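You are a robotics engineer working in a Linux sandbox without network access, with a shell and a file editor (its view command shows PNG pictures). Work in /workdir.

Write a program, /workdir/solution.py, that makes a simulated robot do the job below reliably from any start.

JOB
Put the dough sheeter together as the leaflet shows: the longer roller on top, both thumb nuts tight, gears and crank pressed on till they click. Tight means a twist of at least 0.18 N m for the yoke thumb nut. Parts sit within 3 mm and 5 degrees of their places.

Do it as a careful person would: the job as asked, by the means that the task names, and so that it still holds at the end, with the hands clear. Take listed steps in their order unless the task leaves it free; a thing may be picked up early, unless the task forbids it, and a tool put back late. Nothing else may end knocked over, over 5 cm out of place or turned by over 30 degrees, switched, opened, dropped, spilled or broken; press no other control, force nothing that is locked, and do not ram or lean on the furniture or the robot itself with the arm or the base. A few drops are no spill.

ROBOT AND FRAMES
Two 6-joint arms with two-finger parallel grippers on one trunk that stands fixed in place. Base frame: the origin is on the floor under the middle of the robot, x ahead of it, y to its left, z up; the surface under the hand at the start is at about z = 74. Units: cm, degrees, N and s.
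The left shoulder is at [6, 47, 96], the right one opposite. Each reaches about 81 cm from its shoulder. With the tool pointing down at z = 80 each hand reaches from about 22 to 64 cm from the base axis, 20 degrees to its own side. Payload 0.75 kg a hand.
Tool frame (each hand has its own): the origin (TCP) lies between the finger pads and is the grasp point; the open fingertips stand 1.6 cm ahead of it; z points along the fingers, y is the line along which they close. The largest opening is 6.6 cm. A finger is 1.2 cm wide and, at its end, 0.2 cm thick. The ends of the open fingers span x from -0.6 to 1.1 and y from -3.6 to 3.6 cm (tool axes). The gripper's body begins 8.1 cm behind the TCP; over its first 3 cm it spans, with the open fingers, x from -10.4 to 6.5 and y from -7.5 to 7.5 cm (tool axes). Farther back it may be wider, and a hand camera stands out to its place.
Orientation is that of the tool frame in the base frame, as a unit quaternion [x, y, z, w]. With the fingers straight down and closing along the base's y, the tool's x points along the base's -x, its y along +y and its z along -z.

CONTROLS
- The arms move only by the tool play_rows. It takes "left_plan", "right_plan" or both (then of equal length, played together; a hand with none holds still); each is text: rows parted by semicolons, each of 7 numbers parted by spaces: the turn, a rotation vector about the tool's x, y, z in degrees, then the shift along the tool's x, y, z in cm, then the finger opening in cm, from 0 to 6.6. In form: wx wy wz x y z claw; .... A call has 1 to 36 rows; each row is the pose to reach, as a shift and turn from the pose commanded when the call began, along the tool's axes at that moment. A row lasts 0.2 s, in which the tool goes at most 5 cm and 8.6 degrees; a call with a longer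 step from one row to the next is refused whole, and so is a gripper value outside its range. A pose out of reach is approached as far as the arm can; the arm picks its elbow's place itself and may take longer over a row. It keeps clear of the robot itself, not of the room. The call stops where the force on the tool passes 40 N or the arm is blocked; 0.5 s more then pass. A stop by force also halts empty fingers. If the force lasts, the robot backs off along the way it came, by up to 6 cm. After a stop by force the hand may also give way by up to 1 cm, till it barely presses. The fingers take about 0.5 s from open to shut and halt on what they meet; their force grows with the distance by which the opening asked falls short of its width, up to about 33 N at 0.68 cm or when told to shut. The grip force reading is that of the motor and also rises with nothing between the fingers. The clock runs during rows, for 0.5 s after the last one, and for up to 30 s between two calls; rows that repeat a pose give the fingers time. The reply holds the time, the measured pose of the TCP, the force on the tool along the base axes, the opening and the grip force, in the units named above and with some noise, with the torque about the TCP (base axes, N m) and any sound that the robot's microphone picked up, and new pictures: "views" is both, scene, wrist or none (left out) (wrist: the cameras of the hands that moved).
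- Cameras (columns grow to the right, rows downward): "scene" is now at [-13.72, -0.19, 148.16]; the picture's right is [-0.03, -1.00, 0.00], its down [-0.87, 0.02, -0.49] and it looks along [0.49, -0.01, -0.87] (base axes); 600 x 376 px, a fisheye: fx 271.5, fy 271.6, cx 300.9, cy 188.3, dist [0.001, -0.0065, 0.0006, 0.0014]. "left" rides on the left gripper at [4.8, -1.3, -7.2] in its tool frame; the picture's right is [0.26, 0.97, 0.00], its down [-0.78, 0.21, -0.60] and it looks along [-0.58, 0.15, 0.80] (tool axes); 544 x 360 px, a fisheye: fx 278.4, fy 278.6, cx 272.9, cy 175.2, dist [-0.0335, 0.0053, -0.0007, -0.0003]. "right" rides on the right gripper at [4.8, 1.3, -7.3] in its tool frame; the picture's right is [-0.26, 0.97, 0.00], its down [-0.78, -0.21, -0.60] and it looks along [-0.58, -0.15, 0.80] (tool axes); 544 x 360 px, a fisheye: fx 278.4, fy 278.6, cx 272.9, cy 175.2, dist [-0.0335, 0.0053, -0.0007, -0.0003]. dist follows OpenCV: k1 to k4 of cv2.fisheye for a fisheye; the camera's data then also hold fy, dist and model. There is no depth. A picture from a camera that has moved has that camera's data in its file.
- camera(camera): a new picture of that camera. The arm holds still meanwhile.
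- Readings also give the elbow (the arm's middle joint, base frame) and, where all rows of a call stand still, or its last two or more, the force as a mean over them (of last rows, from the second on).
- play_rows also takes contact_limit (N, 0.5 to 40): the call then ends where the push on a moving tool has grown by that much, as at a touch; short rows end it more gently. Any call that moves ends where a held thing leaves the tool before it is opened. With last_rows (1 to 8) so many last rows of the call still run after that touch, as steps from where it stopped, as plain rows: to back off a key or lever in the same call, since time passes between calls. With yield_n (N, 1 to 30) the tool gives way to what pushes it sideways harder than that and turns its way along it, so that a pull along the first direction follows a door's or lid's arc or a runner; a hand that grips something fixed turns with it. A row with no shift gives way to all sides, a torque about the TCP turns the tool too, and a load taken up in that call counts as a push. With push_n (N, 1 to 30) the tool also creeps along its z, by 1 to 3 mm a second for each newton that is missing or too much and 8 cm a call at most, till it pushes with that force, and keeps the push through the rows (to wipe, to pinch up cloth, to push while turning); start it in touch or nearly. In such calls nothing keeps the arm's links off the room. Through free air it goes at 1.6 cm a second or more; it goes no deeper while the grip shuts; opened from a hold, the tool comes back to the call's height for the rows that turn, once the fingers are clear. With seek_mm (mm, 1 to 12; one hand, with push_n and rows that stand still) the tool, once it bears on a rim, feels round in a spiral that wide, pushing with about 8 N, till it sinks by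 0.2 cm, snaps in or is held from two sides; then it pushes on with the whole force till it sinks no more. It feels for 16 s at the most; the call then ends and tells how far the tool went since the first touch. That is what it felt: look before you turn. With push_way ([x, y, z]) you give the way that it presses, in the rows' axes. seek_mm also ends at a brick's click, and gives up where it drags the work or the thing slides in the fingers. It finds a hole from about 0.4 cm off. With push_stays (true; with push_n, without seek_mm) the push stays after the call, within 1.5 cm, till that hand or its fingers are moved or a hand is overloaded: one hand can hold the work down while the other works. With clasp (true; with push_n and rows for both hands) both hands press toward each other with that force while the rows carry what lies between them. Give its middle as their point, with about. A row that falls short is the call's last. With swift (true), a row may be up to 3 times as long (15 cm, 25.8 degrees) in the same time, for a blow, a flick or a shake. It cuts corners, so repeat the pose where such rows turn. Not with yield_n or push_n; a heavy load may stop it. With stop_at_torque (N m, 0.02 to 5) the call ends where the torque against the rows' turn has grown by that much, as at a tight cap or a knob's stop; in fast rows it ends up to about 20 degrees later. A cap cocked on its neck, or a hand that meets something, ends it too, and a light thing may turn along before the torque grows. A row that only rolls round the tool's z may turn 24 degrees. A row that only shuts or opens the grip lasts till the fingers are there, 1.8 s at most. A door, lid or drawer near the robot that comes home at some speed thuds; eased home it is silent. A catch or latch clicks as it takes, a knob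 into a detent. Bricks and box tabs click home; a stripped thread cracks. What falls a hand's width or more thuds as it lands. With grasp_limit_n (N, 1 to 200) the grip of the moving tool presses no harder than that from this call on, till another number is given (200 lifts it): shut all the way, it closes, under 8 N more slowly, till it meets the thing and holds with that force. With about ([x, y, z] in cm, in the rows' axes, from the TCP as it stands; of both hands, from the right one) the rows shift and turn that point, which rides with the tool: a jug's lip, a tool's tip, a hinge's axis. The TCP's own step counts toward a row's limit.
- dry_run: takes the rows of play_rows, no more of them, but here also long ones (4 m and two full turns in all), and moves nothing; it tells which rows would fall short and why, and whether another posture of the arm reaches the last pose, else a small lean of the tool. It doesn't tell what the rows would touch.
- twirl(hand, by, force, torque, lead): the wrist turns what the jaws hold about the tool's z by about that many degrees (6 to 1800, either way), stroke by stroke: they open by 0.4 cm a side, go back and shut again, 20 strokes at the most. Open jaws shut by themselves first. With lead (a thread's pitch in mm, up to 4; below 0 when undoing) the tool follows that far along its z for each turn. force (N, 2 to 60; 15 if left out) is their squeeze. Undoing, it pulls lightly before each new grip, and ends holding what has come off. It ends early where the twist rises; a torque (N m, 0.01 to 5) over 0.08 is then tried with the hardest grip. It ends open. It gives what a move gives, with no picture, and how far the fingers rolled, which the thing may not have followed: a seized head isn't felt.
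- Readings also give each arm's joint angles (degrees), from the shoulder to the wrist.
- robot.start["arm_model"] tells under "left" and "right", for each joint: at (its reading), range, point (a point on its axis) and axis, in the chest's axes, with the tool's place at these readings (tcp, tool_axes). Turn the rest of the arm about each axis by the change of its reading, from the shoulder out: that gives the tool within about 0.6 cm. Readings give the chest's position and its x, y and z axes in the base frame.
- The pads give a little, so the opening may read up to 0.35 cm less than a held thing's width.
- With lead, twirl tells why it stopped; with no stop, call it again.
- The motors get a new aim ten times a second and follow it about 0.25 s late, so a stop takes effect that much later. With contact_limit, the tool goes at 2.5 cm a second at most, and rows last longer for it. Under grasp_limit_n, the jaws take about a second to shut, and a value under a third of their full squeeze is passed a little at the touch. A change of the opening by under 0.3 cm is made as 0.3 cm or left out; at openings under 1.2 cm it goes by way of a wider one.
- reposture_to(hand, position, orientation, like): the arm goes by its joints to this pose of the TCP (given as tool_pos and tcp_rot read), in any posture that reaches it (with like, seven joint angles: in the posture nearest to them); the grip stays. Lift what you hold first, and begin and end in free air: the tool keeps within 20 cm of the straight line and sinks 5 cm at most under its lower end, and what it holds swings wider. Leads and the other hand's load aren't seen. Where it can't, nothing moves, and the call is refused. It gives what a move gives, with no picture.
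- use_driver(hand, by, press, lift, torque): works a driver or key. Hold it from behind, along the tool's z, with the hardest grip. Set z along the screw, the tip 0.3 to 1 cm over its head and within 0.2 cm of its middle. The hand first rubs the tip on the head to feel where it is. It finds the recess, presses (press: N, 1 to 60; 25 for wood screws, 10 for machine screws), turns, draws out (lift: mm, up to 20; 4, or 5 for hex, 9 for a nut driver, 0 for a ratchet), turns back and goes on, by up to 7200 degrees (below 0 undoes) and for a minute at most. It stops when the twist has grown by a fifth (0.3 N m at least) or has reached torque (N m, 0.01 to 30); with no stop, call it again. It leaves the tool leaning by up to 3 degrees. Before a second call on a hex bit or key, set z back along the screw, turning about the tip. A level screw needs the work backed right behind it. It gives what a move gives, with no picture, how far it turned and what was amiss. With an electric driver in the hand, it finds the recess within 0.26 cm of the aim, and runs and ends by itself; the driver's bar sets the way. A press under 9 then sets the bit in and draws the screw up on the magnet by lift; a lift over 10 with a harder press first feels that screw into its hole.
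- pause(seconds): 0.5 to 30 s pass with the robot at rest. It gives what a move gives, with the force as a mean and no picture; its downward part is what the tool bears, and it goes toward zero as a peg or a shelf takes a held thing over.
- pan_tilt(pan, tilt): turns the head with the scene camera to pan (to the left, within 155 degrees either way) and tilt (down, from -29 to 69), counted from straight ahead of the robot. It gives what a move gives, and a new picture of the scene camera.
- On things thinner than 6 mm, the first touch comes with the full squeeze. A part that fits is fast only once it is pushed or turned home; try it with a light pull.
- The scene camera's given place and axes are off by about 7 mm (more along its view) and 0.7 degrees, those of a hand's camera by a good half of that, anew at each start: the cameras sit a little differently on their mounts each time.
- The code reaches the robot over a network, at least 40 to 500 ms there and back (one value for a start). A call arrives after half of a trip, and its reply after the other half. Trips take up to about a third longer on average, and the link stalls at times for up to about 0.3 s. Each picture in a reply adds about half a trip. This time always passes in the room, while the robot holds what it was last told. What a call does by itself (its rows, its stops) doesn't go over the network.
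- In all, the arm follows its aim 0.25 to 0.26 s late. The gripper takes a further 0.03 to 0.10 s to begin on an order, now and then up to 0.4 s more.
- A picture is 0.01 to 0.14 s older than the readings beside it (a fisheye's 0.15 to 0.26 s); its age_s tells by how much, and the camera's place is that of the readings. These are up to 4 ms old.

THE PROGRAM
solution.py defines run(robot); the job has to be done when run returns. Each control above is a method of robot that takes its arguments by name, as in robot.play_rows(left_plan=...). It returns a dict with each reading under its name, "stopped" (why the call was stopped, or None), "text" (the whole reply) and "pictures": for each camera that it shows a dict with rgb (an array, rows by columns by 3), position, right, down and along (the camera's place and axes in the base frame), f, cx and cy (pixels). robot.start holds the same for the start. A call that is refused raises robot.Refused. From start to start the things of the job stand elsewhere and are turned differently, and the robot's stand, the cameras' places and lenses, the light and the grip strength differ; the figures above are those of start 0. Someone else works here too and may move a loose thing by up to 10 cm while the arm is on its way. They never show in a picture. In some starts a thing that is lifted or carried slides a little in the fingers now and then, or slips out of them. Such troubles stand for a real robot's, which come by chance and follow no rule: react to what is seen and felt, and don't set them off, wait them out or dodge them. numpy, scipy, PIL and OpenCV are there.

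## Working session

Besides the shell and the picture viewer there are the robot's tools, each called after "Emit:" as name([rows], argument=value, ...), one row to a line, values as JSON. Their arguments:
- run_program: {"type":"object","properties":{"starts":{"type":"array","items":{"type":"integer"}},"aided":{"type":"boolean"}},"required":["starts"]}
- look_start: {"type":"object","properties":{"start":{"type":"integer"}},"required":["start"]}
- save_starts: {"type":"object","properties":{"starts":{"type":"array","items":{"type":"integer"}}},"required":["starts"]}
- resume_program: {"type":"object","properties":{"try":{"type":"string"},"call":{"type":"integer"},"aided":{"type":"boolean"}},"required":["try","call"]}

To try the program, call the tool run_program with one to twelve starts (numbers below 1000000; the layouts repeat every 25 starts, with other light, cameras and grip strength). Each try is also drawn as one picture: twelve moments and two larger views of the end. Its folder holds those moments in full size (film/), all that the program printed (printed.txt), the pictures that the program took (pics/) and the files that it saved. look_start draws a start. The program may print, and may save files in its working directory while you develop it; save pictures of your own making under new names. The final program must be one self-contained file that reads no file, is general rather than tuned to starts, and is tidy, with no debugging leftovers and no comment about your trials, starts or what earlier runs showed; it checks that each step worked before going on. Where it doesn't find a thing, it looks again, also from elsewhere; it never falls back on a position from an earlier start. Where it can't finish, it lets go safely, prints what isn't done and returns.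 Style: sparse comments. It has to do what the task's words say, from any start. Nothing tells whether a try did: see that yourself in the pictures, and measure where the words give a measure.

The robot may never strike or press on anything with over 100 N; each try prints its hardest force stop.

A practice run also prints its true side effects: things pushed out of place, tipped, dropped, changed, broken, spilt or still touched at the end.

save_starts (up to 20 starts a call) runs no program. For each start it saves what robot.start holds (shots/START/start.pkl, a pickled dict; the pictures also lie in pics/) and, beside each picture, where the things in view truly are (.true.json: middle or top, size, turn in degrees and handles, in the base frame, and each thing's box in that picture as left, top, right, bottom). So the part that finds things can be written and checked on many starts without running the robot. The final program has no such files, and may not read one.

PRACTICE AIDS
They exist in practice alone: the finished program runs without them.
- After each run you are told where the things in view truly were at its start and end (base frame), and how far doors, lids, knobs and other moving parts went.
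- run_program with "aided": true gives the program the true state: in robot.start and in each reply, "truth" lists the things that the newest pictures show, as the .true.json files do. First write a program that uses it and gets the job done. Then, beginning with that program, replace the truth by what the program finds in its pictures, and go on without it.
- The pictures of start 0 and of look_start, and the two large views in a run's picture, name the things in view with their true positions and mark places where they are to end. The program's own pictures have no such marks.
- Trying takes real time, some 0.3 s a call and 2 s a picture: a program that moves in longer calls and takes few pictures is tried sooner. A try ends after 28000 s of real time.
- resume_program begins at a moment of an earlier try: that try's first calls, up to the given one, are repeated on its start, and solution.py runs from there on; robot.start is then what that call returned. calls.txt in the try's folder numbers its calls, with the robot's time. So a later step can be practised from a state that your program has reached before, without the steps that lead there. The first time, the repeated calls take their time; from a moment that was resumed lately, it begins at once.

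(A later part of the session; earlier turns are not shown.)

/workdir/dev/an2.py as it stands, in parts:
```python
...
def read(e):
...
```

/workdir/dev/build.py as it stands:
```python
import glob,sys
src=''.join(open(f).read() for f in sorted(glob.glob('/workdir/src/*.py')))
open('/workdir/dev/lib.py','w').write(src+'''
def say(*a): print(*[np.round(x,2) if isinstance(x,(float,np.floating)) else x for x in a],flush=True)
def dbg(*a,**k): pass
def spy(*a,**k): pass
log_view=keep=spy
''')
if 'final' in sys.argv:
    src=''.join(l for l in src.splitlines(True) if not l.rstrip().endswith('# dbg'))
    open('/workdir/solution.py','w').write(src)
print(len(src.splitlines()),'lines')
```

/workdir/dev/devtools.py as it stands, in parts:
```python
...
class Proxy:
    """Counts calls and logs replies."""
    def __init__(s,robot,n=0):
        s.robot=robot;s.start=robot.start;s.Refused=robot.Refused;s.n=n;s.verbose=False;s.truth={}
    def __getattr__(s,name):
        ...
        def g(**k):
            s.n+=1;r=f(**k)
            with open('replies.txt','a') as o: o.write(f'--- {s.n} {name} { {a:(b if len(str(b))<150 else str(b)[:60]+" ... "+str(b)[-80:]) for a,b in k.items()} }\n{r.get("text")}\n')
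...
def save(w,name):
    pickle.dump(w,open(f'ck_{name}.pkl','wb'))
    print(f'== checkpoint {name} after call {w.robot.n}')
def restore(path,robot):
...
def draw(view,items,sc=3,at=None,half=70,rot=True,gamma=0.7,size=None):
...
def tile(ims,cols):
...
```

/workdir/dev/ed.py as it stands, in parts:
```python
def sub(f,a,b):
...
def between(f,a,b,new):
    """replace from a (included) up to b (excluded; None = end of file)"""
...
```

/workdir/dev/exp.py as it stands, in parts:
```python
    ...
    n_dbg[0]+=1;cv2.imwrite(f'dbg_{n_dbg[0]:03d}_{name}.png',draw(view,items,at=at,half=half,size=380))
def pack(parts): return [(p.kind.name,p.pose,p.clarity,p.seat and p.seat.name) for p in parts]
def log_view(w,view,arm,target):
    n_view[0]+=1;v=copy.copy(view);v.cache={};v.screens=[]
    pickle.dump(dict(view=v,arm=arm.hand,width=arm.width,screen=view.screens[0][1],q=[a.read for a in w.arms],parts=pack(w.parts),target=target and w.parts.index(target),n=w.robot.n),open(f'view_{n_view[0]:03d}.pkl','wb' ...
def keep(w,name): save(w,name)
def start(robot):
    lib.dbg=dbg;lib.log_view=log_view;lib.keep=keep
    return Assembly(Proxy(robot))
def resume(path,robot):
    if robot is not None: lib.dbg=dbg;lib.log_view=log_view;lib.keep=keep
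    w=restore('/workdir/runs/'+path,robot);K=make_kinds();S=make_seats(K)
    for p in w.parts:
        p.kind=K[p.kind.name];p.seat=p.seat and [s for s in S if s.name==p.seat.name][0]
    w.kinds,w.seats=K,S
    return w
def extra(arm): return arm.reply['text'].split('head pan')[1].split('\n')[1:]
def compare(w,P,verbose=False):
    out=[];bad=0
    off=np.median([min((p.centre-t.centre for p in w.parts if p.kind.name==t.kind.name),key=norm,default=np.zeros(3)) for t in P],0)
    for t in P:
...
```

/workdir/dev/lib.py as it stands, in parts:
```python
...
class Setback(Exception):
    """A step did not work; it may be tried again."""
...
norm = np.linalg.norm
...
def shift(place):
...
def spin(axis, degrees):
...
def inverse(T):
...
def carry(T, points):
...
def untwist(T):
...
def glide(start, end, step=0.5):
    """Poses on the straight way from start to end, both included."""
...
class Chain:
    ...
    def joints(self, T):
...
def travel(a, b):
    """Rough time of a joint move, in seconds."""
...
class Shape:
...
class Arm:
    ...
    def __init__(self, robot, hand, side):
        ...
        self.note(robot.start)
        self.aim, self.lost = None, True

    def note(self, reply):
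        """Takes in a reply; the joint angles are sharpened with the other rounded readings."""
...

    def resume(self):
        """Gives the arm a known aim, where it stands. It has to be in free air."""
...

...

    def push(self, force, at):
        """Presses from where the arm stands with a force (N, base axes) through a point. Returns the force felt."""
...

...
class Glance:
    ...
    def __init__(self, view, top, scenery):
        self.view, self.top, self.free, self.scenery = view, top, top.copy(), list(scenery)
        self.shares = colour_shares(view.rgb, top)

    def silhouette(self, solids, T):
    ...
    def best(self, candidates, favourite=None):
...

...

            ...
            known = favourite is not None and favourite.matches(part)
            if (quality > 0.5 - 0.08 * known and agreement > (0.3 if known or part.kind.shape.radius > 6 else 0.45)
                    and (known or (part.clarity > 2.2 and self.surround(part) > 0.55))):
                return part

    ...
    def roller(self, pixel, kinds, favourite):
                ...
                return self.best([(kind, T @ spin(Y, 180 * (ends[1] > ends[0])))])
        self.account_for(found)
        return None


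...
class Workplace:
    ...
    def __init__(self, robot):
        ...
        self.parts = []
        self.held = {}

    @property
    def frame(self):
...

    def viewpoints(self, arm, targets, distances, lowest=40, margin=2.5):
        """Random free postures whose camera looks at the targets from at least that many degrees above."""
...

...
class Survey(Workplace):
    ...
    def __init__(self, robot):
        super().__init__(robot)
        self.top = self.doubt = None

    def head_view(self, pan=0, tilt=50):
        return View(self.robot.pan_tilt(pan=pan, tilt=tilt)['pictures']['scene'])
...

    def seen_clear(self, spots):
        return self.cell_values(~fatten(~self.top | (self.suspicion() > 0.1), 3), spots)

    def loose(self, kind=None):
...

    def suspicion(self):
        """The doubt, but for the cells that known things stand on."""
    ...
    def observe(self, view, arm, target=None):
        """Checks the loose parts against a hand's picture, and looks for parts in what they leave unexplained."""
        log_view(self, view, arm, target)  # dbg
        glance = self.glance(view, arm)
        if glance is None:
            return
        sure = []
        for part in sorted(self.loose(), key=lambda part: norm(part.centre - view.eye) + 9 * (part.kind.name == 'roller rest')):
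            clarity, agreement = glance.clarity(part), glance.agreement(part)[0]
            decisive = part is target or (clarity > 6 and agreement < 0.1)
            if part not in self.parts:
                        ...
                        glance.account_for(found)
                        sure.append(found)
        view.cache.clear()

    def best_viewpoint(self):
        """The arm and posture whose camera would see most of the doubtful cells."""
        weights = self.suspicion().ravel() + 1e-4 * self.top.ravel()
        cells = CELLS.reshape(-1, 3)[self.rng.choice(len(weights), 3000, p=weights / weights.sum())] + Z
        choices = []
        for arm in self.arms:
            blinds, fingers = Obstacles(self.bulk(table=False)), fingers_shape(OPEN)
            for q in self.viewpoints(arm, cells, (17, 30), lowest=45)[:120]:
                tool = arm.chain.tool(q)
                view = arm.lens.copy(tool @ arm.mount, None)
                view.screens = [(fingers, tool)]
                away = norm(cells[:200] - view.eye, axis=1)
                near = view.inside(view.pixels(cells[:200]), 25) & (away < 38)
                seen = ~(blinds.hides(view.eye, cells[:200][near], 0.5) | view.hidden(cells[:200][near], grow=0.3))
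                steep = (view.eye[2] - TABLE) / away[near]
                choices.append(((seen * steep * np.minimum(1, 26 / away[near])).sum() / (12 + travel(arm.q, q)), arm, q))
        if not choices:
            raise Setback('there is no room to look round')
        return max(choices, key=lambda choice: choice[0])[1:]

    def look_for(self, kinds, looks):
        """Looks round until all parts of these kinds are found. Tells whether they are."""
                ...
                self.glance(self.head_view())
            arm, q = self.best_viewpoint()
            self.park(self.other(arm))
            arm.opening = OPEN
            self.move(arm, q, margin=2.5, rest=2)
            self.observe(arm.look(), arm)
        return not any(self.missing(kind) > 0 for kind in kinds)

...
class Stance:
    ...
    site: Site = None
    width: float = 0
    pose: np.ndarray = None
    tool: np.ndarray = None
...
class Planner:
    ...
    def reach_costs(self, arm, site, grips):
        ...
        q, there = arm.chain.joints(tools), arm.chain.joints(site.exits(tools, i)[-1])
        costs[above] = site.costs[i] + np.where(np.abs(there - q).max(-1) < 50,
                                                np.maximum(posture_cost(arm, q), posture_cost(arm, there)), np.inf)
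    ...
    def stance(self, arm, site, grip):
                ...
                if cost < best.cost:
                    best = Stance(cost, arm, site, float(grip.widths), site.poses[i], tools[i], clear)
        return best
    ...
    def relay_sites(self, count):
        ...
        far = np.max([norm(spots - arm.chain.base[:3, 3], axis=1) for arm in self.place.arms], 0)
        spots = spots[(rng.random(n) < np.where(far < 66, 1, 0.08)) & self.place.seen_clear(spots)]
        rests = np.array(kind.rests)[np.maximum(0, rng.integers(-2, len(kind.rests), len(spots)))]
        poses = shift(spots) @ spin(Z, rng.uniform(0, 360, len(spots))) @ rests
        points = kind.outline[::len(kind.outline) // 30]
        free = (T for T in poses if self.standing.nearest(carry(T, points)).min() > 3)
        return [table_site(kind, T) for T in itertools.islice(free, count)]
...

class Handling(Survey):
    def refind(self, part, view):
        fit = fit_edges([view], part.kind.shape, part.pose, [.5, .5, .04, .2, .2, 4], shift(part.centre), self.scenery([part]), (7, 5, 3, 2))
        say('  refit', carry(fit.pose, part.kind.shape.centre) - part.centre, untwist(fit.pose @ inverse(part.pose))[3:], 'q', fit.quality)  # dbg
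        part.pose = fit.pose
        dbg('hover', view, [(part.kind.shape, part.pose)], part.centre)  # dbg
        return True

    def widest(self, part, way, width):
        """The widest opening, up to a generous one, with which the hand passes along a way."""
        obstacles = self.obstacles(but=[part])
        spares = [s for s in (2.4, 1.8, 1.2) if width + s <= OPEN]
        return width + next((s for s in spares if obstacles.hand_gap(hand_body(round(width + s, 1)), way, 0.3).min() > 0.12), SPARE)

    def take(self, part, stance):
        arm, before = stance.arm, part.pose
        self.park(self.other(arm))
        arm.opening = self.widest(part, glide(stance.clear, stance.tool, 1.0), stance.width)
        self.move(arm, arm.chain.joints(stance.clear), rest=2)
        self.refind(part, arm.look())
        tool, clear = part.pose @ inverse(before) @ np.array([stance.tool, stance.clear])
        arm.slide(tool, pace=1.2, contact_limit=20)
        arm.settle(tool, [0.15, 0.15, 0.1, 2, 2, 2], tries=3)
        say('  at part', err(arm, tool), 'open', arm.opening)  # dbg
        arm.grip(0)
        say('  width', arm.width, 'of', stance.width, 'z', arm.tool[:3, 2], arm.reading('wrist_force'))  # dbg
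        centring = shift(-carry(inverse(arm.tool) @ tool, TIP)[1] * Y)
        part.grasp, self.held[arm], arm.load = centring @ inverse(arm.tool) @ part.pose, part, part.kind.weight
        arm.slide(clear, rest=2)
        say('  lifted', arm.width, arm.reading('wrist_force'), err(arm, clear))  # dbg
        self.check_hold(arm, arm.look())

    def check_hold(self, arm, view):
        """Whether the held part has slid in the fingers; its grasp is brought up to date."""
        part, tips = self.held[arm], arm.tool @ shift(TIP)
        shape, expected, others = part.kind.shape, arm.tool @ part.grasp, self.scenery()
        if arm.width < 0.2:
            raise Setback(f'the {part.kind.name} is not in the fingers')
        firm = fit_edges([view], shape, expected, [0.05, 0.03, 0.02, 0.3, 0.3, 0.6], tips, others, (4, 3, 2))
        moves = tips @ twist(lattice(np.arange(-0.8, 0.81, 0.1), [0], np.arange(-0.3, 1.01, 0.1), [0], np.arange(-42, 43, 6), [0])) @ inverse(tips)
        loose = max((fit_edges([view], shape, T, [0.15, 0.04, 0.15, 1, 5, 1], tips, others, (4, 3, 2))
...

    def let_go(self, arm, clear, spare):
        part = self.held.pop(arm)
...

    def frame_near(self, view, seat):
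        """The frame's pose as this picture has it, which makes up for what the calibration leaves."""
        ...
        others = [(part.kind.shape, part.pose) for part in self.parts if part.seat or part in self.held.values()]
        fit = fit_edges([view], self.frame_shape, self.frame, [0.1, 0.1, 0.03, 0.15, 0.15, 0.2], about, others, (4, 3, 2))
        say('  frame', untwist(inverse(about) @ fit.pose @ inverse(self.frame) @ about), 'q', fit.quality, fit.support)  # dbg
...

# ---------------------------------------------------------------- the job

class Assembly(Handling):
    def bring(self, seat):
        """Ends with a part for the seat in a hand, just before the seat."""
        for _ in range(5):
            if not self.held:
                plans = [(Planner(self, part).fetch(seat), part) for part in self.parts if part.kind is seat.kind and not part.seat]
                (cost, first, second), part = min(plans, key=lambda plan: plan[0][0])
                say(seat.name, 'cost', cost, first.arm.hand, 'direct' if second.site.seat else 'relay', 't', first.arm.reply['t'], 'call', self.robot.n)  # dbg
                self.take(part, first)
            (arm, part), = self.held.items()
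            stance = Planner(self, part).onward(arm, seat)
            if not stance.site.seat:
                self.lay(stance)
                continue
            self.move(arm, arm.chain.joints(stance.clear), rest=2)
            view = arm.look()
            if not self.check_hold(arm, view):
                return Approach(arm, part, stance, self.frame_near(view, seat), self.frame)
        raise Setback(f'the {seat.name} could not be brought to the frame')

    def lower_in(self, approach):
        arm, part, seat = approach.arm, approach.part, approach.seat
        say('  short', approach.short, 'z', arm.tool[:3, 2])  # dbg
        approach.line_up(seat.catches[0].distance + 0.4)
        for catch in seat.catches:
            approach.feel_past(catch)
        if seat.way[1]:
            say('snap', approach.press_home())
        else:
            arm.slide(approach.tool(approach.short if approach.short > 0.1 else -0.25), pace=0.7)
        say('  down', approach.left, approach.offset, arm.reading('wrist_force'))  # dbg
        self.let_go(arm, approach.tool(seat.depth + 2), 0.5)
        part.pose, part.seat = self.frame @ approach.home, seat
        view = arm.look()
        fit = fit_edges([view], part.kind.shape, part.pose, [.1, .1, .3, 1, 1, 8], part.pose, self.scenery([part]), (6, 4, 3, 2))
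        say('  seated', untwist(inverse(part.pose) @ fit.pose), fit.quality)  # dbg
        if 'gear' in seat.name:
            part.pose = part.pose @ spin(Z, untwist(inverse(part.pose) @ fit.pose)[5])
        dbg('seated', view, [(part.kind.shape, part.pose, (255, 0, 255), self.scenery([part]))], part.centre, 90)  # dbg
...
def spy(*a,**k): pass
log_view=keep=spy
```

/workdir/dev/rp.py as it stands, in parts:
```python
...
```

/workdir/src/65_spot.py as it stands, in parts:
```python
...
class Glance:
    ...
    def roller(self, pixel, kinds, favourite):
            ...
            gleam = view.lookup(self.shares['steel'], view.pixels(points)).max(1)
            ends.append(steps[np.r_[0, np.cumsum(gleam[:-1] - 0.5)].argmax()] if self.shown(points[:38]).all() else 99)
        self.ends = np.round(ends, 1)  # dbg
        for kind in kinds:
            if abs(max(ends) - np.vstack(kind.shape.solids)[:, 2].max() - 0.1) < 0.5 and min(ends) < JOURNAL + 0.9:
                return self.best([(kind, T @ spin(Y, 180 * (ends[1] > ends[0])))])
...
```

View /workdir/start0/pics/000_scene.png

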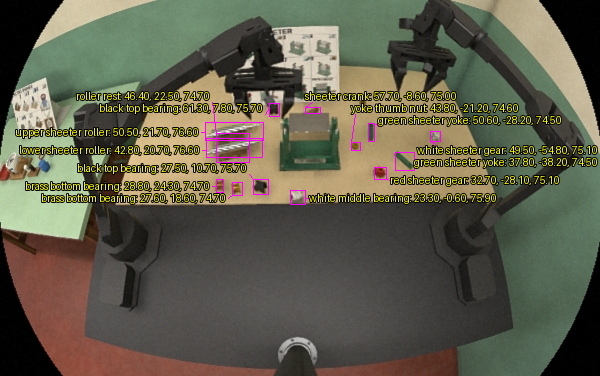

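```bash
cd /workdir; cat dev/s2.py dev/ed.py dev/show.py dev/p1.py; ls runs | tail -8; ls runs/029_start1 | head -30; du -sh runs; df -h /workdir | tail -1; python -c "
import pickle
L=pickle.load(open('tmp/layouts.pkl','rb'))
for t in L[4][1]: print({k:v for k,v in t.items() if k in ('name','centre','yaw','size')})
"
```

```text
from rp import *
ims=[]
for run in sys.argv[1].split(','):
  w=resume(f'{run}/ck_cal.pkl',None);s=int(run.split('start')[1]);P=true_parts(truth(s),w.kinds)
  R=[p for p in P if p.kind.colour=='steel'];c=(R[0].centre+R[1].centre)/2
  for d in views(run):
    if d['k']>int(sys.argv[2]): break
    arm=load(w,d);v=d['view'];g=w.glance(v,arm)
    if g is None or min(g.clarity(p) for p in R)<4.5: continue
    out=[];items=[]
    for px in itertools.islice(g.blobs('steel'),4):
        if min(norm((v.on_level(px,77)-p.centre)[:2]) for p in R)>7: continue
        g.ends=None;f=g.find(px,w.lookalikes(R[0].kind));out.append((f and f.kind.name[:3],g.ends,show(g,0)[:1]));items+=[(p.kind.shape,p.pose) for p,*_ in g.judged[:1]]
        if f: g.account_for(f)
    print(run,d['k'],[round(float(g.clarity(p)),1) for p in R],out)
    im=draw(v,items,at=c,half=130,size=390,rot=False);cv2.putText(im,f'{s}/{d["k"]}',(4,16),0,.55,(255,255,0),2);ims.append(im)
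cv2.imwrite('../tmp/a.png',tile(ims[:15],5))
def sub(f,a,b):
    f='/workdir/src/'+f if not f.startswith('/') else f
    s=open(f).read(); assert s.count(a)==1,(f,a[:60],s.count(a)); open(f,'w').write(s.replace(a,b))
def between(f,a,b,new):
    """replace from a (included) up to b (excluded; None = end of file)"""
    f='/workdir/src/'+f
    s=open(f).read(); assert s.count(a)==1,(f,a,s.count(a)); i=s.index(a); j=len(s) if b is None else s.index(b,i+1); open(f,'w').write(s[:i]+new+s[j:])
import sys,glob,cv2
from devtools import tile
fs=sorted(glob.glob(f'/workdir/runs/{sys.argv[1]}*/dbg_*.png'))
if len(sys.argv)>2: fs=eval('fs['+sys.argv[2]+']')
ims=[]
for f in fs:
    im=cv2.imread(f);cv2.putText(im,f.split('dbg_')[1][:-4],(4,16),0,.55,(255,255,0),2);ims.append(im)
sc=min(1,(1900/min(len(ims),5))/ims[0].shape[1])
cv2.imwrite('/workdir/tmp/a.png',cv2.resize(tile(ims,min(5,len(ims))),None,fx=sc,fy=sc,interpolation=cv2.INTER_AREA))
from devtools import *
K=make_kinds();seats=make_seats(K)
LY=pickle.load(open('/workdir/tmp/layouts.pkl','rb'))
w=restore('/workdir/runs/011_start0/ck_cal.pkl',None)
for s in eval(sys.argv[1]):
    F=LY[s][0];w.calibration.frame=F;w.parts=true_parts(LY[s][1],K);w.leaflet=[crate((31,50),(-32,32),(0,27)).at(F)]
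    line=[];t=time.time()
    for seat in seats:
        c=[p for p in w.parts if p.kind is seat.kind and p.seat is None]
        if not c:
            w.parts.append(Part(seat.kind,F@seat.pose,seat=seat));line.append('--');continue
        p=max(c,key=lambda p:p.centre[1]) if 'left' in seat.name else c[0]
        t1=time.time()
        cost,a,b=Planner(w,p).fetch(seat);arm=a and a.arm;site=b and b.site
        line.append('NONE' if arm is None else f"{arm.hand[0]}{'' if site.seat else '*'}{cost:.0f}"+(f'({time.time()-t1:.0f}s)' if time.time()-t1>3 else ''))
        p.pose=F@seat.pose;p.seat=seat
    print(s,F[:2,3].round(),' '.join(line),round(time.time()-t),flush=True)
025_start0
026_start0
027_start0
028_start0
029_start1
029_start2
029_start3
029_start4
calls.txt
ck_cal.pkl
ck_survey.pkl
film
film.png
pics
printed.txt
replies.txt
solution.py
view_001.pkl
view_002.pkl
view_003.pkl
view_004.pkl
view_005.pkl
view_006.pkl
view_007.pkl
view_008.pkl
view_009.pkl
view_010.pkl
view_011.pkl
view_012.pkl
view_013.pkl
view_014.pkl
view_015.pkl
view_016.pkl
view_017.pkl
view_018.pkl
view_019.pkl
view_020.pkl
view_021.pkl
901M	runs
/dev/vda        252G  2.4G   79G   3% /
{'name': 'brass bottom bearing', 'centre': [35.7, 2.2, 74.7], 'size': [2.3, 3.6, 1.4], 'yaw': -3.0}
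{'name': 'brass bottom bearing', 'centre': [41.9, 22.2, 74.7], 'size': [2.3, 3.6, 1.4], 'yaw': -6.0}
{'name': 'white middle bearing', 'centre': [34.3, 10.0, 75.9], 'size': [2.3, 3.6, 3.7], 'yaw': -147.0}
{'name': 'white middle bearing', 'centre': [46.6, 42.9, 75.9], 'size': [2.3, 3.6, 3.7], 'yaw': 83.0}
{'name': 'black top bearing', 'centre': [34.6, 19.8, 75.7], 'size': [2.3, 3.6, 3.4], 'yaw': -105.0}
{'name': 'lower sheeter roller', 'centre': [58.2, 29.9, 76.6], 'size': [3.6, 3.6, 19.5], 'yaw': -34.0}
{'name': 'upper sheeter roller', 'centre': [64.1, 25.0, 76.6], 'size': [3.6, 3.6, 21.0], 'yaw': 146.0}
{'name': 'green sheeter yoke', 'centre': [46.3, -32.9, 74.5], 'size': [1.8, 8.0, 1.0], 'yaw': 13.0}
{'name': 'green sheeter yoke', 'centre': [57.3, -46.8, 74.5], 'size': [1.8, 8.0, 1.0], 'yaw': 71.0}
{'name': 'yoke thumb nut', 'centre': [38.8, -48.1, 74.6], 'size': [2.6, 2.5, 1.2], 'yaw': 82.0}
{'name': 'yoke thumb nut', 'centre': [40.1, -39.0, 74.6], 'size': [2.6, 2.5, 1.2], 'yaw': -19.0}
{'name': 'white sheeter gear', 'centre': [54.4, -21.8, 75.1], 'size': [4.2, 4.4, 2.2], 'yaw': 89.0}
{'name': 'red sheeter gear', 'centre': [62.6, -13.8, 75.1], 'size': [4.4, 4.2, 2.2], 'yaw': 57.0}
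{'name': 'sheeter crank', 'centre': [75.5, -40.3, 75.0], 'size': [8.1, 2.1, 6.0], 'yaw': -74.0}
```

```bash
cd /workdir/dev; cat > /tmp/e1.py <<'E'
import sys; sys.path.insert(0,'/workdir/dev')
from ed import *
sub('65_spot.py',"""            ends.append(steps[np.r_[0, np.cumsum(gleam[:-1] - 0.5)].argmax()] if self.shown(points[:38]).all() else 99)
""","""            end = steps[np.r_[0, np.cumsum(gleam[:-1] - 0.5)].argmax()]
            ends.append(end * self.shown(points[steps < min(end + 0.9, 12.3)]).all())
""")
sub('65_spot.py',"""np.vstack(kind.shape.solids)[:, 2].max() - 0.1) < 0.5 and""","""np.vstack(kind.shape.solids)[:, 2].max() - 0.2) < 0.55 and""")
E
python /tmp/e1.py; python build.py; python s2.py 029_start1,029_start2,029_start3,029_start4 34 | cut -c1-260; cat ../runs/029_start4/printed.txt
```

```text
2263 lines
029_start1 5 [5.9, 5.8] []
029_start1 17 [8.9, 6.5] [(None, array([0., 9.]), [('lower ', 1.64, 0.58, 0.8, 0.88)]), (None, array([0., 0.]), [('lower ', 1.71, 0.65, 0.75, 0.74)]), (None, None, [('lower ', 1.4, 0.34, 0.23, 0.86)])]
029_start1 20 [6.6, 4.7] [('low', array([10.8,  8.8]), [('lower ', 1.65, 0.59, 0.56, 0.98)]), (None, array([0. , 8.8]), [('lower ', 1.64, 0.58, 0.59, 0.96)])]
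029_start2 13 [4.6, 6.1] [('upp', array([12.3,  0. ]), [('upper ', 1.62, 0.56, 0.62, 0.99)])]
029_start2 32 [11.0, 14.9] [('upp', array([12.6,  9.1]), [('upper ', 1.73, 0.67, 0.7, 0.99)]), ('low', array([11. ,  9.2]), [('lower ', 1.75, 0.69, 0.67, 0.93)])]
029_start3 16 [10.7, 10.6] [('upp', array([12.6,  8.8]), [('upper ', 1.65, 0.59, 0.77, 0.94)]), ('low', array([11.1,  9. ]), [('lower ', 1.67, 0.61, 0.75, 0.8)]), (None, None, [('lower ', 1.32, 0.26, 0.36, 0.83)])]
029_start3 28 [8.6, 4.5] [('low', array([10.9,  8.8]), [('lower ', 1.66, 0.6, 0.51, 0.93)]), ('upp', array([12.3,  0. ]), [('upper ', 1.73, 0.67, 0.49, 0.9)])]
029_start3 34 [5.5, 4.5] []
029_start4 13 [5.8, 5.7] []
029_start4 16 [8.1, 7.0] [('low', array([11.1,  8.8]), [('lower ', 1.67, 0.61, 0.62, 0.98)]), ('upp', array([12.7,  8.8]), [('upper ', 1.66, 0.6, 0.66, 0.97)])]
029_start4 23 [6.9, 8.2] [(None, array([0. , 8.8]), [('lower ', 1.67, 0.61, 0.76, 0.8)]), (None, array([0., 0.]), [('lower ', 1.7, 0.64, 0.73, 0.79)]), (None, None, [('lower ', 1.37, 0.31, 0.19, 0.86)])]
029_start4 33 [6.8, 11.4] [('upp', array([12.4,  9.4]), [('upper ', 1.62, 0.56, 0.68, 0.96)]), (None, array([0. , 9.4]), [('lower ', 1.6, 0.54, 0.74, 0.92)])]
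== checkpoint cal after call 38
survey 15 views 34 t 342.8 cpu 53.47 bad 1 off [ 0.84 -0.31 -0.  ] lower roller:MISSING EXTRA top bearing [64. -2.]
== checkpoint survey after call 97
bottom bearing changed [36.54  1.98 74.69] [array([42.97, 22.03, 74.69]), array([36.67,  2.04, 74.66])] 15
 then 15 41
bottom bearing changed [42.97 22.03 74.69] [array([36.67,  2.04, 74.66]), array([42.97, 21.89, 74.67])] 15
 then 15 48
middle bearing changed [47.54 42.68 75.86] [array([35.35,  9.73, 75.85]), array([47.59, 42.73, 75.9 ])] 15
 then 15 55
middle bearing changed [35.35  9.73 75.85] [array([47.59, 42.73, 75.9 ]), array([35.32,  9.76, 75.88])] 15
 then 15 62
no plan top bearing [63.98 -1.93 75.7 ]
top bearing changed [35.5  19.45 75.7 ] [array([63.98, -1.93, 75.7 ])] 14
 then 15 69
upper roller changed [65.19 24.75 76.61] [array([65.18, 24.87, 76.63])] 15
 then 15 76
yoke changed [ 57.97 -47.24  74.49] [array([ 47.17, -33.21,  74.5 ]), array([ 58.07, -47.15,  74.4 ])] 15
 then 15 83
yoke changed [ 47.17 -33.21  74.5 ] [array([ 58.07, -47.15,  74.4 ]), array([ 47.11, -33.32,  74.43])] 15
 then 15 90
thumb nut changed [ 39.55 -48.41  74.6 ] [array([ 40.91, -39.29,  74.6 ]), array([ 39.53, -48.42,  74.6 ])] 15
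 then 15 97
thumb nut changed [ 40.91 -39.29  74.6 ] [array([ 39.53, -48.42,  74.6 ])] 14
 then 15 104
white gear changed [ 55.2  -22.16  75.09] [array([ 55.25, -22.09,  75.09])] 15
 then 16 108
end bad 0 off [ 0.85 -0.3  -0.  ] EXTRA top bearing [64. -2.]
== checkpoint end after call 328
```

```bash
cd /workdir/dev; cat > s3.py <<'E'
from rp import *
ims=[]
for run in sys.argv[1].split(','):
  w=resume(f'{run}/ck_cal.pkl',None)
  for d in views(run):
    if d['target'] is None: continue
    arm=load(w,d);v=d['view'];t=w.parts[d['target']];log=[]
    def spy(g,col,px,found): log.append((g,col,found,show(g,0),[(p.kind.shape,p.pose) for p,*_ in g.judged[:1]]))
    lib.spy=spy
    before=list(w.parts);w.observe(v,arm,t)
    m=[x for x in w.loose(t.kind) if x.matches(t)]
    gone=[p.kind.name for p in before if not any(p.matches(x) for x in w.parts)]
    if gone or len(sys.argv)>2:
        print(run,d['k'],t.kind.name,'gone',gone,[(c,bool(f),s) for g,c,f,s,_ in log if c==t.kind.colour][:2])
        im=draw(v,[(t.kind.shape,t.pose,(0,255,255))]+[i for g,c,f,s,it in log for i in it],at=t.centre,half=130,size=390,rot=False);cv2.putText(im,f'{run[4:]}/{d["k"]}',(4,16),0,.55,(255,255,0),2);ims.append(im)
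cv2.imwrite('../tmp/a.png',tile(ims[:15],min(5,len(ims))))
E
python s3.py 029_start1,029_start2,029_start3,029_start4 | cut -c1-420
```

```text
029_start1 35 bottom bearing gone ['thumb nut'] [('brass', True, [('bottom', 1.78, 0.64, 0.75, 1.0), ('bottom', 1.78, 0.64, 0.75, 1.0), ('bottom', 1.63, 0.65, 0.74, 1.0)]), ('brass', False, [('thumb ', 1.48, 0.42, 0.26, 0.99), ('bottom', 0.97, 0.37, 0.14, 0.99), ('bottom', 0.79, 0.45, 0.06, 0.99)])]
029_start3 71 yoke gone ['yoke'] [('green', True, [('yoke', 1.76, 0.7, 0.75, 0.96), ('yoke', 1.19, 0.34, 0.82, 0.76)])]
029_start3 74 white gear gone ['yoke'] [('white', True, [('white ', 1.8, 0.67, 0.82, 0.93), ('white ', 1.79, 0.67, 0.82, 0.93), ('white ', 1.42, 0.43, 0.71, 0.95)])]
029_start4 63 top bearing gone ['top bearing'] [('black', False, [('top be', 1.81, 0.73, 0.26, 0.97), ('top be', 1.81, 0.73, 0.26, 0.97), ('top be', 1.52, 0.54, 0.25, 0.99)]), ('black', False, [('top be', 1.5, 0.44, 0.65, 0.67), ('top be', 1.43, 0.46, 0.74, 0.65), ('top be', 1.38, 0.44, 0.7, 0.63)])]
029_start4 98 thumb nut gone ['thumb nut'] [('brass', False, [('thumb ', 1.63, 0.74, 0.27, 0.74), ('thumb ', 1.62, 0.74, 0.27, 0.74), ('thumb ', 1.45, 0.45, 0.54, 0.78)]), ('brass', False, [('thumb ', 1.55, 0.75, 0.27, 0.74), ('thumb ', 1.46, 0.46, 0.54, 0.78), ('bottom', 1.14, 0.35, 0.28, 0.84)])]
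```

View /workdir/tmp/a.png

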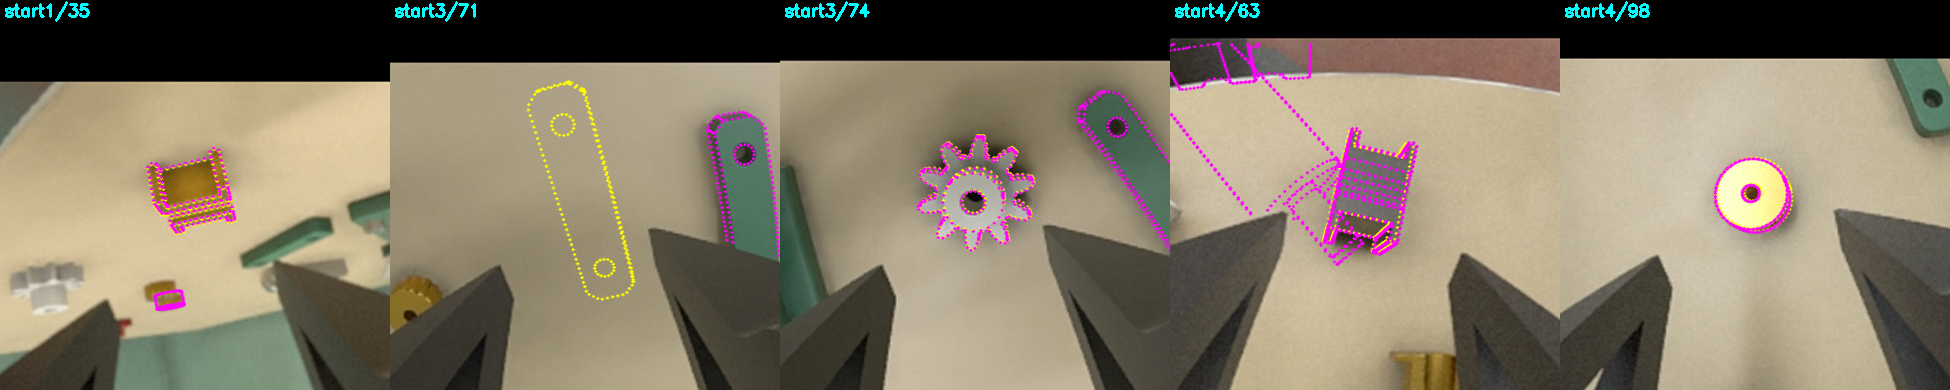

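```bash
cd /workdir/dev; cp -r ../src ../tmp/src_029; cat > /tmp/e2.py <<'E'
import sys; sys.path.insert(0,'/workdir/dev')
from ed import *
# --- spotting
sub('65_spot.py',"""            if (quality > 0.5 - 0.08 * known and agreement > (0.3 if known or part.kind.shape.radius > 6 else 0.45)
                    and (known""","""            enough = 0.1 if quality > 0.64 else 0.3 if known or part.kind.shape.radius > 6 else 0.45
            if (quality > 0.5 - 0.08 * known and agreement > enough
                    and (known""")
sub('65_spot.py',"""        self.shares = colour_shares(view.rgb, top)
""","""        self.shares, self.undecided = colour_shares(view.rgb, top), []
""")
sub('65_spot.py',"""        self.account_for(found)
        return None""","""        self.account_for(found)
        self.undecided.append(found)
        return None""")
# --- survey
sub('71_survey.py','''        """Checks the loose parts against a hand's picture, and looks for parts in what they leave unexplained."""
''','''        """Checks the loose parts against a hand's picture, and looks for parts in what they leave unexplained.

        Returns the target as the picture has it, if it is there.
        """
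''')
sub('71_survey.py',"""        if glance is None:
            return
        sure = []""","""        if glance is None:
            return None
        sure = []""")
sub('71_survey.py',"(clarity > 6 and agreement < 0.1)","(clarity > 9 and agreement < 0.1)")
sub('71_survey.py',"""                        sure.append(found)
        view.cache.clear()
""","""                        sure.append(found)
        for roller in glance.undecided:
            line = Obstacles([rod(CELL, -13 * Z, 13 * Z).at(roller.pose)])
            self.doubt[line.nearest(CELLS + 2.5 * Z) < 0] = 3
        view.cache.clear()
        return next((part for part in sure if target and part in self.parts and target.matches(part)), None)
""")
between('71_survey.py',"    def best_viewpoint(self):","    def look_for(",'''    def best_viewpoint(self):
        """The arm and posture whose camera would see most of the doubtful cells."""
        weights = self.suspicion().ravel() + 1e-4 * self.top.ravel()
        cells = CELLS.reshape(-1, 3)[self.rng.choice(len(weights), 3000, p=weights / weights.sum())] + Z
        targets = cells + self.rng.normal(0, 1, (3000, 3)) * np.linspace(0, 15, 3000)[:, None] * (X + Y)
        blinds, fingers, choices = Obstacles(self.bulk(table=False)), fingers_shape(OPEN), []
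        for arm in self.arms:
            for q in self.viewpoints(arm, targets, (17, 32), lowest=42)[:120]:
                tool = arm.chain.tool(q)
                view = arm.lens.copy(tool @ arm.mount, None)
                view.screens = [(fingers, tool)]
                away = norm(cells[:200] - view.eye, axis=1)
                near = view.inside(view.pixels(cells[:200]), 25) & (away < 42)
                seen = ~(blinds.hides(view.eye, cells[:200][near], 0.5) | view.hidden(cells[:200][near], grow=0.3))
                steep = (view.eye[2] - TABLE) / away[near]
                choices.append(((seen * steep * np.minimum(1, 26 / away[near])).sum() / (12 + travel(arm.q, q)), arm, q))
        return max(choices, key=lambda choice: choice[0], default=(0, None, None))[1:]

''')
sub('71_survey.py',"""            arm, q = self.best_viewpoint()
            self.park(self.other(arm))
            arm.opening = OPEN
            self.move(arm, q, margin=2.5, rest=2)
            self.observe(arm.look(), arm)
""","""            arm, q = self.best_viewpoint()
            if arm:
                self.go(arm, q, OPEN, margin=2.5)
                self.observe(arm.look(), arm)
            self.doubt *= np.where(self.doubt > 0.5, 0.85 if arm else 0.1, 1)
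""")
sub('70_cell.py',"""    def viewpoints(self""",'''    def go(self, arm, goal, opening, margin=2.0):
        """Brings an empty hand to rest at a posture, with the other arm out of the way."""
        self.park(self.other(arm))
        arm.opening = opening
        self.move(arm, goal, margin, rest=2)

    def viewpoints(self''')
sub('70_cell.py',"""        self.held = {}
""","""        self.held = {}
        self.mishaps = []
""")
# --- planner
sub('72_plan.py',"""    width: float = 0
""","""    grip: Grips = None
""")
sub('72_plan.py',"float(grip.widths), site.poses[i]","grip, site.poses[i]")
sub('72_plan.py',"""        costs[above] = site.costs[i] + np.where(""","""        shunned = sum(7 * np.exp(-(norm(tools[:, :3, :3] - T[:3, :3], axis=(1, 2)) / 0.5) ** 2) * (norm((tools - T)[:, :3, 3], axis=1) < 4)
                      for T in self.place.mishaps)
        costs[above] = site.costs[i] + shunned + np.where(""")
sub('72_plan.py",'[:-2],"free = (T for T in poses if self.standing.nearest(carry(T, points)).min() > 3)",
"free = (T for T in poses if self.standing.nearest(carry(T, points)).min() > 3 and self.place.cell_values(clear, carry(T, points)).all())")
sub('72_plan.py',"""        spots = spots[(rng.random(n) < np.where(far < 66, 1, 0.08)) & self.place.seen_clear(spots)]
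""","""        clear = self.place.seen_clear()
        spots = spots[(rng.random(n) < np.where(far < 66, 1, 0.08)) & self.place.cell_values(clear, spots)]
""")
sub('71_survey.py',"""    def seen_clear(self, spots):
        return self.cell_values(~fatten(~self.top | (self.suspicion() > 0.1), 3), spots)
""","""    def seen_clear(self):
        return ~fatten(~self.top | (self.suspicion() > 0.1), 2)
""")
sub('40_arm.py',"""        self.aim, self.lost = None, True
""","""        self.aim, self.lost = None, True
        self.way_out = None
""")
sub('40_arm.py',"""    def push(self""",'''    def back_out(self, pace=1.2):
        self.slide(self.way_out, pace, rest=2)
        self.way_out = None

    def push(self''')
# --- handling
between('80_handle.py',"class Handling(Survey):","    def check_hold(",'''class Handling(Survey):
    def widest(self, part, stance):
        """The widest opening, up to a generous one, with which the hand gets to the part."""
        obstacles, way, width = self.obstacles(but=[part]), glide(stance.clear, stance.tool, 1.0), float(stance.grip.widths)
        spares = [s for s in (2.4, 1.8, 1.2) if width + s <= OPEN]
        return width + next((s for s in spares if obstacles.hand_gap(hand_body(round(width + s, 1)), way, 0.3).min() > 0.12), SPARE)

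    def hover(self, part, stance):
        """Looks at a part from where its taking begins. Returns part and stance as they now are, if they still serve."""
        arm = stance.arm
        self.go(arm, arm.chain.joints(stance.clear), self.widest(part, stance))
        found = self.observe(arm.look(), arm, part)
        say('  hover', found and untwist(inverse(shift(part.centre)) @ found.pose @ inverse(part.pose) @ shift(part.centre)), found and found.clarity, len(self.parts))  # dbg
        if found is None or norm(found.centre - part.centre) > 0.8:
            return None
        poses = found.pose @ found.kind.turns
        pose = poses[norm(poses - stance.pose, axis=(1, 2)).argmin()]
        fresh = Planner(self, found).stance(arm, Site(pose[None], np.zeros(1)), stance.grip)
        if fresh.pose is None or norm((fresh.clear - stance.clear)[:3, 3]) > 2:
            return None
        return found, fresh

    def take(self, part, stance):
        arm, opening = stance.arm, self.widest(part, stance)
        if abs(opening - arm.opening) > 0.1:
            arm.grip(opening)
        arm.way_out = stance.clear
        self.mishaps.append(stance.tool)
        arm.slide(stance.tool, pace=1.2, contact_limit=20)
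        arm.settle(stance.tool, [0.15, 0.15, 0.1, 2, 2, 2], tries=3)
        say('  at part', err(arm, stance.tool), 'open', arm.opening)  # dbg
        if norm(carry(arm.tool, TIP) - carry(stance.tool, TIP)) > 0.5:
            raise Setback(f'the fingers did not get round the {part.kind.name}')
        arm.grip(0)
        say('  width', arm.width, 'of', stance.grip.widths, 'z', arm.tool[:3, 2], arm.reading('wrist_force'))  # dbg
        if arm.width < 0.15 or abs(arm.width + 0.1 - stance.grip.widths) > (0.45 if stance.grip.costs < MAKESHIFT else 1):
            arm.grip(opening)
            raise Setback(f'the {part.kind.name} is not gripped as meant')
        self.mishaps.pop()
        centring = shift(-carry(inverse(arm.tool) @ stance.tool, TIP)[1] * Y)
        part.grasp, self.held[arm], arm.load = centring @ inverse(arm.tool) @ part.pose, part, part.kind.weight
        arm.back_out(pace=1.5)
        self.check_hold(arm, arm.look())

''')
sub('80_handle.py',"""        shape, expected, others = part.kind.shape, arm.tool @ part.grasp, self.scenery()
        if arm.width < 0.2:""","""        shape, expected, others = part.kind.shape, arm.tool @ part.grasp, self.scenery()
        log_view(self, view, arm, None, 'hold')  # dbg
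        if arm.width < 0.15:""")
between('80_handle.py',"    def let_go(","    def frame_near(",'''    def let_go(self, arm, opening):
        part = self.held.pop(arm)
        part.pose, arm.load = arm.tool @ part.grasp, 0.0
        arm.grip(opening)

    def lay(self, stance):
        arm = stance.arm
        part = self.held[arm]
        self.move(arm, arm.chain.joints(stance.clear))
        arm.way_out = stance.clear
        arm.slide(shift(0.4 * Z) @ stance.tool, pace=1.2)
        arm.slide(shift(-0.15 * Z) @ stance.tool, pace=0.3)
        say('  laid', stance.pose[:3, 3], err(arm, stance.tool), arm.reading('wrist_force'))  # dbg
        self.let_go(arm, self.widest(part, stance) + 0.1)
        part.pose = stance.pose
        arm.back_out()
        self.observe(arm.look(), arm, part)

    def recover(self):
        """After a setback: gives up a part that has left the fingers, and backs out into free air."""
        for arm in self.arms:
            if arm in self.held and arm.width < 0.15:
                part = self.held[arm]
                self.let_go(arm, arm.width + 1)
                self.forget(part)
            if arm.way_out is not None:
                arm.back_out()

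''')
sub('80_handle.py',"""        fit = fit_edges([view], self.frame_shape, self.frame, [0.1, 0.1""","""        fit = fit_edges([view], self.frame_shape, self.frame, [0.1, 0.1""")
sub('71_survey.py',"log_view(self, view, arm, target)  # dbg","log_view(self, view, arm, target, 'table')  # dbg")
open('/workdir/src/85_job.py','w').write('''

# ---------------------------------------------------------------- the job

class Assembly(Handling):
    def pick_up(self, seat):
        """Ends with a part for the seat in a hand."""
        for _ in range(8):
            self.look_for(self.kinds.values(), min(self.patience, 6))
            self.patience = 6 * self.complete()
            if not self.loose(seat.kind):
                self.look_for([seat.kind], 15)
            plans = [(Planner(self, part).fetch(seat), part) for part in self.loose(seat.kind)]
            (cost, first, second), part = min(plans, key=lambda plan: plan[0][0], default=((0, None, None), None))
            if first is None:
                raise Setback(f'no {seat.kind.name} ' + ('can be reached' if plans else 'was found'))
            say(seat.name, 'cost', cost, first.arm.hand, 'direct' if second.site.seat else 'relay', part.centre, 't', self.robot.t, 'call', self.robot.n)  # dbg
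            ready = self.hover(part, first)
            if ready:
                return self.take(*ready)
            if not any(norm(other.centre - part.centre) > 0.8 for other in self.loose(seat.kind)):
                self.mishaps.append(first.tool)
        raise Setback(f'no {seat.kind.name} could be taken up')

    def bring(self, seat):
        """Ends with a part for the seat in a hand, just before the seat."""
        for _ in range(8):
            if not self.held:
                self.pick_up(seat)
            (arm, part), = self.held.items()
            stance = Planner(self, part).onward(arm, seat)
            if stance.pose is None:
                raise Setback(f'there is no place to take the {part.kind.name} to')
            if not stance.site.seat:
                self.lay(stance)
                continue
            self.move(arm, arm.chain.joints(stance.clear), rest=2)
            view = arm.look()
            if not self.check_hold(arm, view):
                return Approach(arm, part, stance, self.frame_near(view, seat), self.frame)
        raise Setback(f'the {seat.name} could not be brought to the frame')

    def put_in(self, approach):
        arm, part, seat = approach.arm, approach.part, approach.seat
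        say('  short', approach.short, 'z', arm.tool[:3, 2], arm.hand)  # dbg
        arm.way_out = approach.tool(seat.depth + 2)
        self.mishaps.append(approach.tool(approach.short))
        approach.line_up(seat.catches[0].distance + 0.4)
        for catch in seat.catches:
            approach.feel_past(catch, *[0.75] * (seat.kind.name == 'thumb nut'))
        if seat.way[1]:
            if not approach.press_home():
                raise Setback(f'the {seat.name} did not click')
        elif seat.kind.name != 'thumb nut':
            arm.slide(approach.tool(approach.short if approach.short > 0.1 else -0.25), pace=0.7)
        say('  down', approach.left, approach.offset, arm.reading('wrist_force'))  # dbg
        self.mishaps.pop()
        self.let_go(arm, arm.width + 0.6)
        part.pose, part.seat = self.frame @ approach.home, seat
        if seat.kind.name == 'thumb nut':
            part.pose = shift(THREAD * Z) @ part.pose
        if seat.kind.name == 'crank':
            part.pose = self.frame @ seat.pose @ spin(Z, -90)
        arm.back_out()
        view = arm.look()
        log_view(self, view, arm, part, 'seated')  # dbg
        fit = fit_edges([view], part.kind.shape, part.pose, [.1, .1, .3, 1, 1, 8], part.pose, self.scenery([part]), (6, 4, 3, 2))
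        say('  seated', untwist(inverse(part.pose) @ fit.pose), fit.quality)  # dbg
        if 'gear' in seat.name:
            part.pose = part.pose @ spin(Z, untwist(inverse(part.pose) @ fit.pose)[5])
        dbg('seated', view, [(part.kind.shape, part.pose, (255, 0, 255), self.scenery([part]))], part.centre, 90)  # dbg

    def nut_height(self, nut, arm):
        """How far the nut stands above its seat."""
        view, home = arm.look(), self.frame @ nut.seat.pose
        log_view(self, view, arm, nut, 'nut')  # dbg
        fit = fit_edges([view], nut.kind.shape, nut.pose, [0.03, 0.03, 0.5, 0.5, 0.5, 0], None, self.scenery([nut]), (6, 4, 3, 2))
        dbg('nut', view, [(nut.kind.shape, fit.pose)], nut.centre, 100)  # dbg
        height = carry(fit.pose, nut.kind.shape.centre)[2] - carry(home, nut.kind.shape.centre)[2]
        say('  nut', height, fit.quality)  # dbg
        return height

    def tighten(self, nut):
        home = self.frame @ nut.seat.pose
        turning = Turning(*best_stroke(self, nut, home))
        arm, above = turning.arm, shift(3 * Z) @ turning.tools[0]
        say('tighten', arm.hand, above[:3, 2], turning.angles[-1])  # dbg
        self.go(arm, arm.chain.joints(above), NUT_OPENING)
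        height, tight = self.nut_height(nut, arm), False
        arm.way_out = above
        for _ in range(int(4 + 8 * 360 / turning.angles[-1])):
            turned, resisted = turning.run_down(height)
            height -= PITCH * turned / 360
            nut.pose = shift(max(height, 0) * Z) @ home
            tight = resisted and height < 0.3 and turning.twist_home()
            if tight:
                break
        arm.back_out()
        if not tight or self.nut_height(nut, arm) > 0.3:
            raise Setback(f'the {nut.seat.name} is not tight')

    def occupant(self, seat):
        return next((part for part in self.parts if part.seat is seat), None)

    def fit(self, seat):
        if seat.name == 'red gear':
            mate = self.occupant(self.seats[self.seats.index(seat) - 1])
            phase = untwist(inverse(self.frame @ mate.seat.pose) @ mate.pose)[5]
            seat.turns = spin(Z, 18 - phase) @ turns_about(Z, 36)
        if not self.occupant(seat):
            self.put_in(self.bring(seat))
        if seat.kind.name == 'thumb nut':
            self.tighten(self.occupant(seat))

    def persist(self, step, *arguments, tries=6):
        """Repeats a step until it has worked."""
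        for left in reversed(range(tries)):
            try:
                self.recover()
                return step(*arguments)
            except (Setback, self.robot.Refused) as setback:
                note('SETBACK', *[a.name for a in arguments], setback, 'call', self.robot.n)  # dbg
                if not left:
                    raise Setback(setback)

    def assemble(self):
        if self.calibration is None:
            self.persist(self.set_up, tries=3)
        for seat in self.seats:
            if seat not in self.done:
                keep(self, f's{self.seats.index(seat)}')  # dbg
                self.persist(self.fit, seat)
                self.done.append(seat)
        for arm in self.arms:
            self.park(arm)
''')
sub('71_survey.py',"""        self.top = self.doubt = None
""","""        self.top = self.doubt = None
        self.patience, self.done = 6, []
""")
sub('71_survey.py',"""    def suspicion(self):""","""    def complete(self):
        return not any(self.missing(kind) > 0 for kind in self.kinds.values())

    def suspicion(self):""")
sub('/workdir/dev/build.py',"log_view=keep=spy","log_view=keep=spy\nnote=say")
sub('/workdir/dev/devtools.py',"s.n+=1;r=f(**k)","s.n+=1;r=f(**k);s.t=r.get('t',s.t)")
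sub('/workdir/dev/devtools.py','''    """Counts calls and logs replies."""
''','''    """Counts calls and logs replies."""
    t=0
''')
sub('/workdir/dev/devtools.py',"    print(f'== checkpoint {name} after call {w.robot.n}')","    lib.say(f'== checkpoint {name} after call {w.robot.n}')")
s=open('/workdir/dev/exp.py').read()
i=s.index('def pack(');j=s.index('def resume(')
s=s[:i]+'''def pack(parts): return [(p.kind.name,p.pose,p.clarity,p.seat and p.seat.name) for p in parts]
def log_view(w,view,arm,target,tag):
    n_view[0]+=1;v=copy.copy(view);v.cache={};v.screens=[];held=w.held.get(arm)
    if tag!='table' or target: lib.say(f'  [view {n_view[0]} {tag}]')
    pickle.dump(dict(view=v,tag=tag,arm=arm.hand,width=arm.width,screen=view.screens[0][1],q=[a.read for a in w.arms],parts=pack(w.parts),target=target and w.parts.index(target),held=held and (w.parts.index(held),held.grasp),n=w.robot.n),open(f'view_{n_view[0]:03d}.pkl','wb'))
def keep(w,name): save(w,name)
def fmt(a): return [np.round(x,2) if isinstance(x,(float,np.floating)) else x for x in a]
def say(*a):
    with open('log.txt','a') as f: print(*fmt(a),file=f)
def note(*a): say(*a);print(*fmt(a),flush=True)
def hook(): lib.dbg=dbg;lib.log_view=log_view;lib.keep=keep;lib.say=say;lib.note=note
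def start(robot):
    hook();return Assembly(Proxy(robot))
def job(w):
    import traceback,resource
    try: w.assemble();note('DONE')
    except Exception as e: note('FAILED',repr(e),'call',w.robot.n);say(traceback.format_exc());print(traceback.format_exc().splitlines()[-3][-90:]) if not isinstance(e,Setback) else 0
    note('t',w.robot.t,'cpu',round(time.process_time()),'views',n_view[0],'MB',resource.getrusage(0).ru_maxrss//1000)
'''+s[j:]
s=s.replace("    if robot is not None: lib.dbg=dbg;lib.log_view=log_view;lib.keep=keep\n","    if robot is not None: hook()\n")
s=s.replace("    w.kinds,w.seats=K,S\n","    w.done=[s for s in S if s.name in [x.name for x in getattr(w,'done',[])]]\n    w.kinds,w.seats=K,S\n")
open('/workdir/dev/exp.py','w').write(s)
E
python /tmp/e2.py && python build.py && cat > ../solution.py <<'E'
import sys; sys.path.insert(0,'/workdir/dev')
from exp import *
def run(robot):
    job(start(robot))
E
python -m pyflakes lib.py 2>/dev/null | head
```

```text
2377 lines
```

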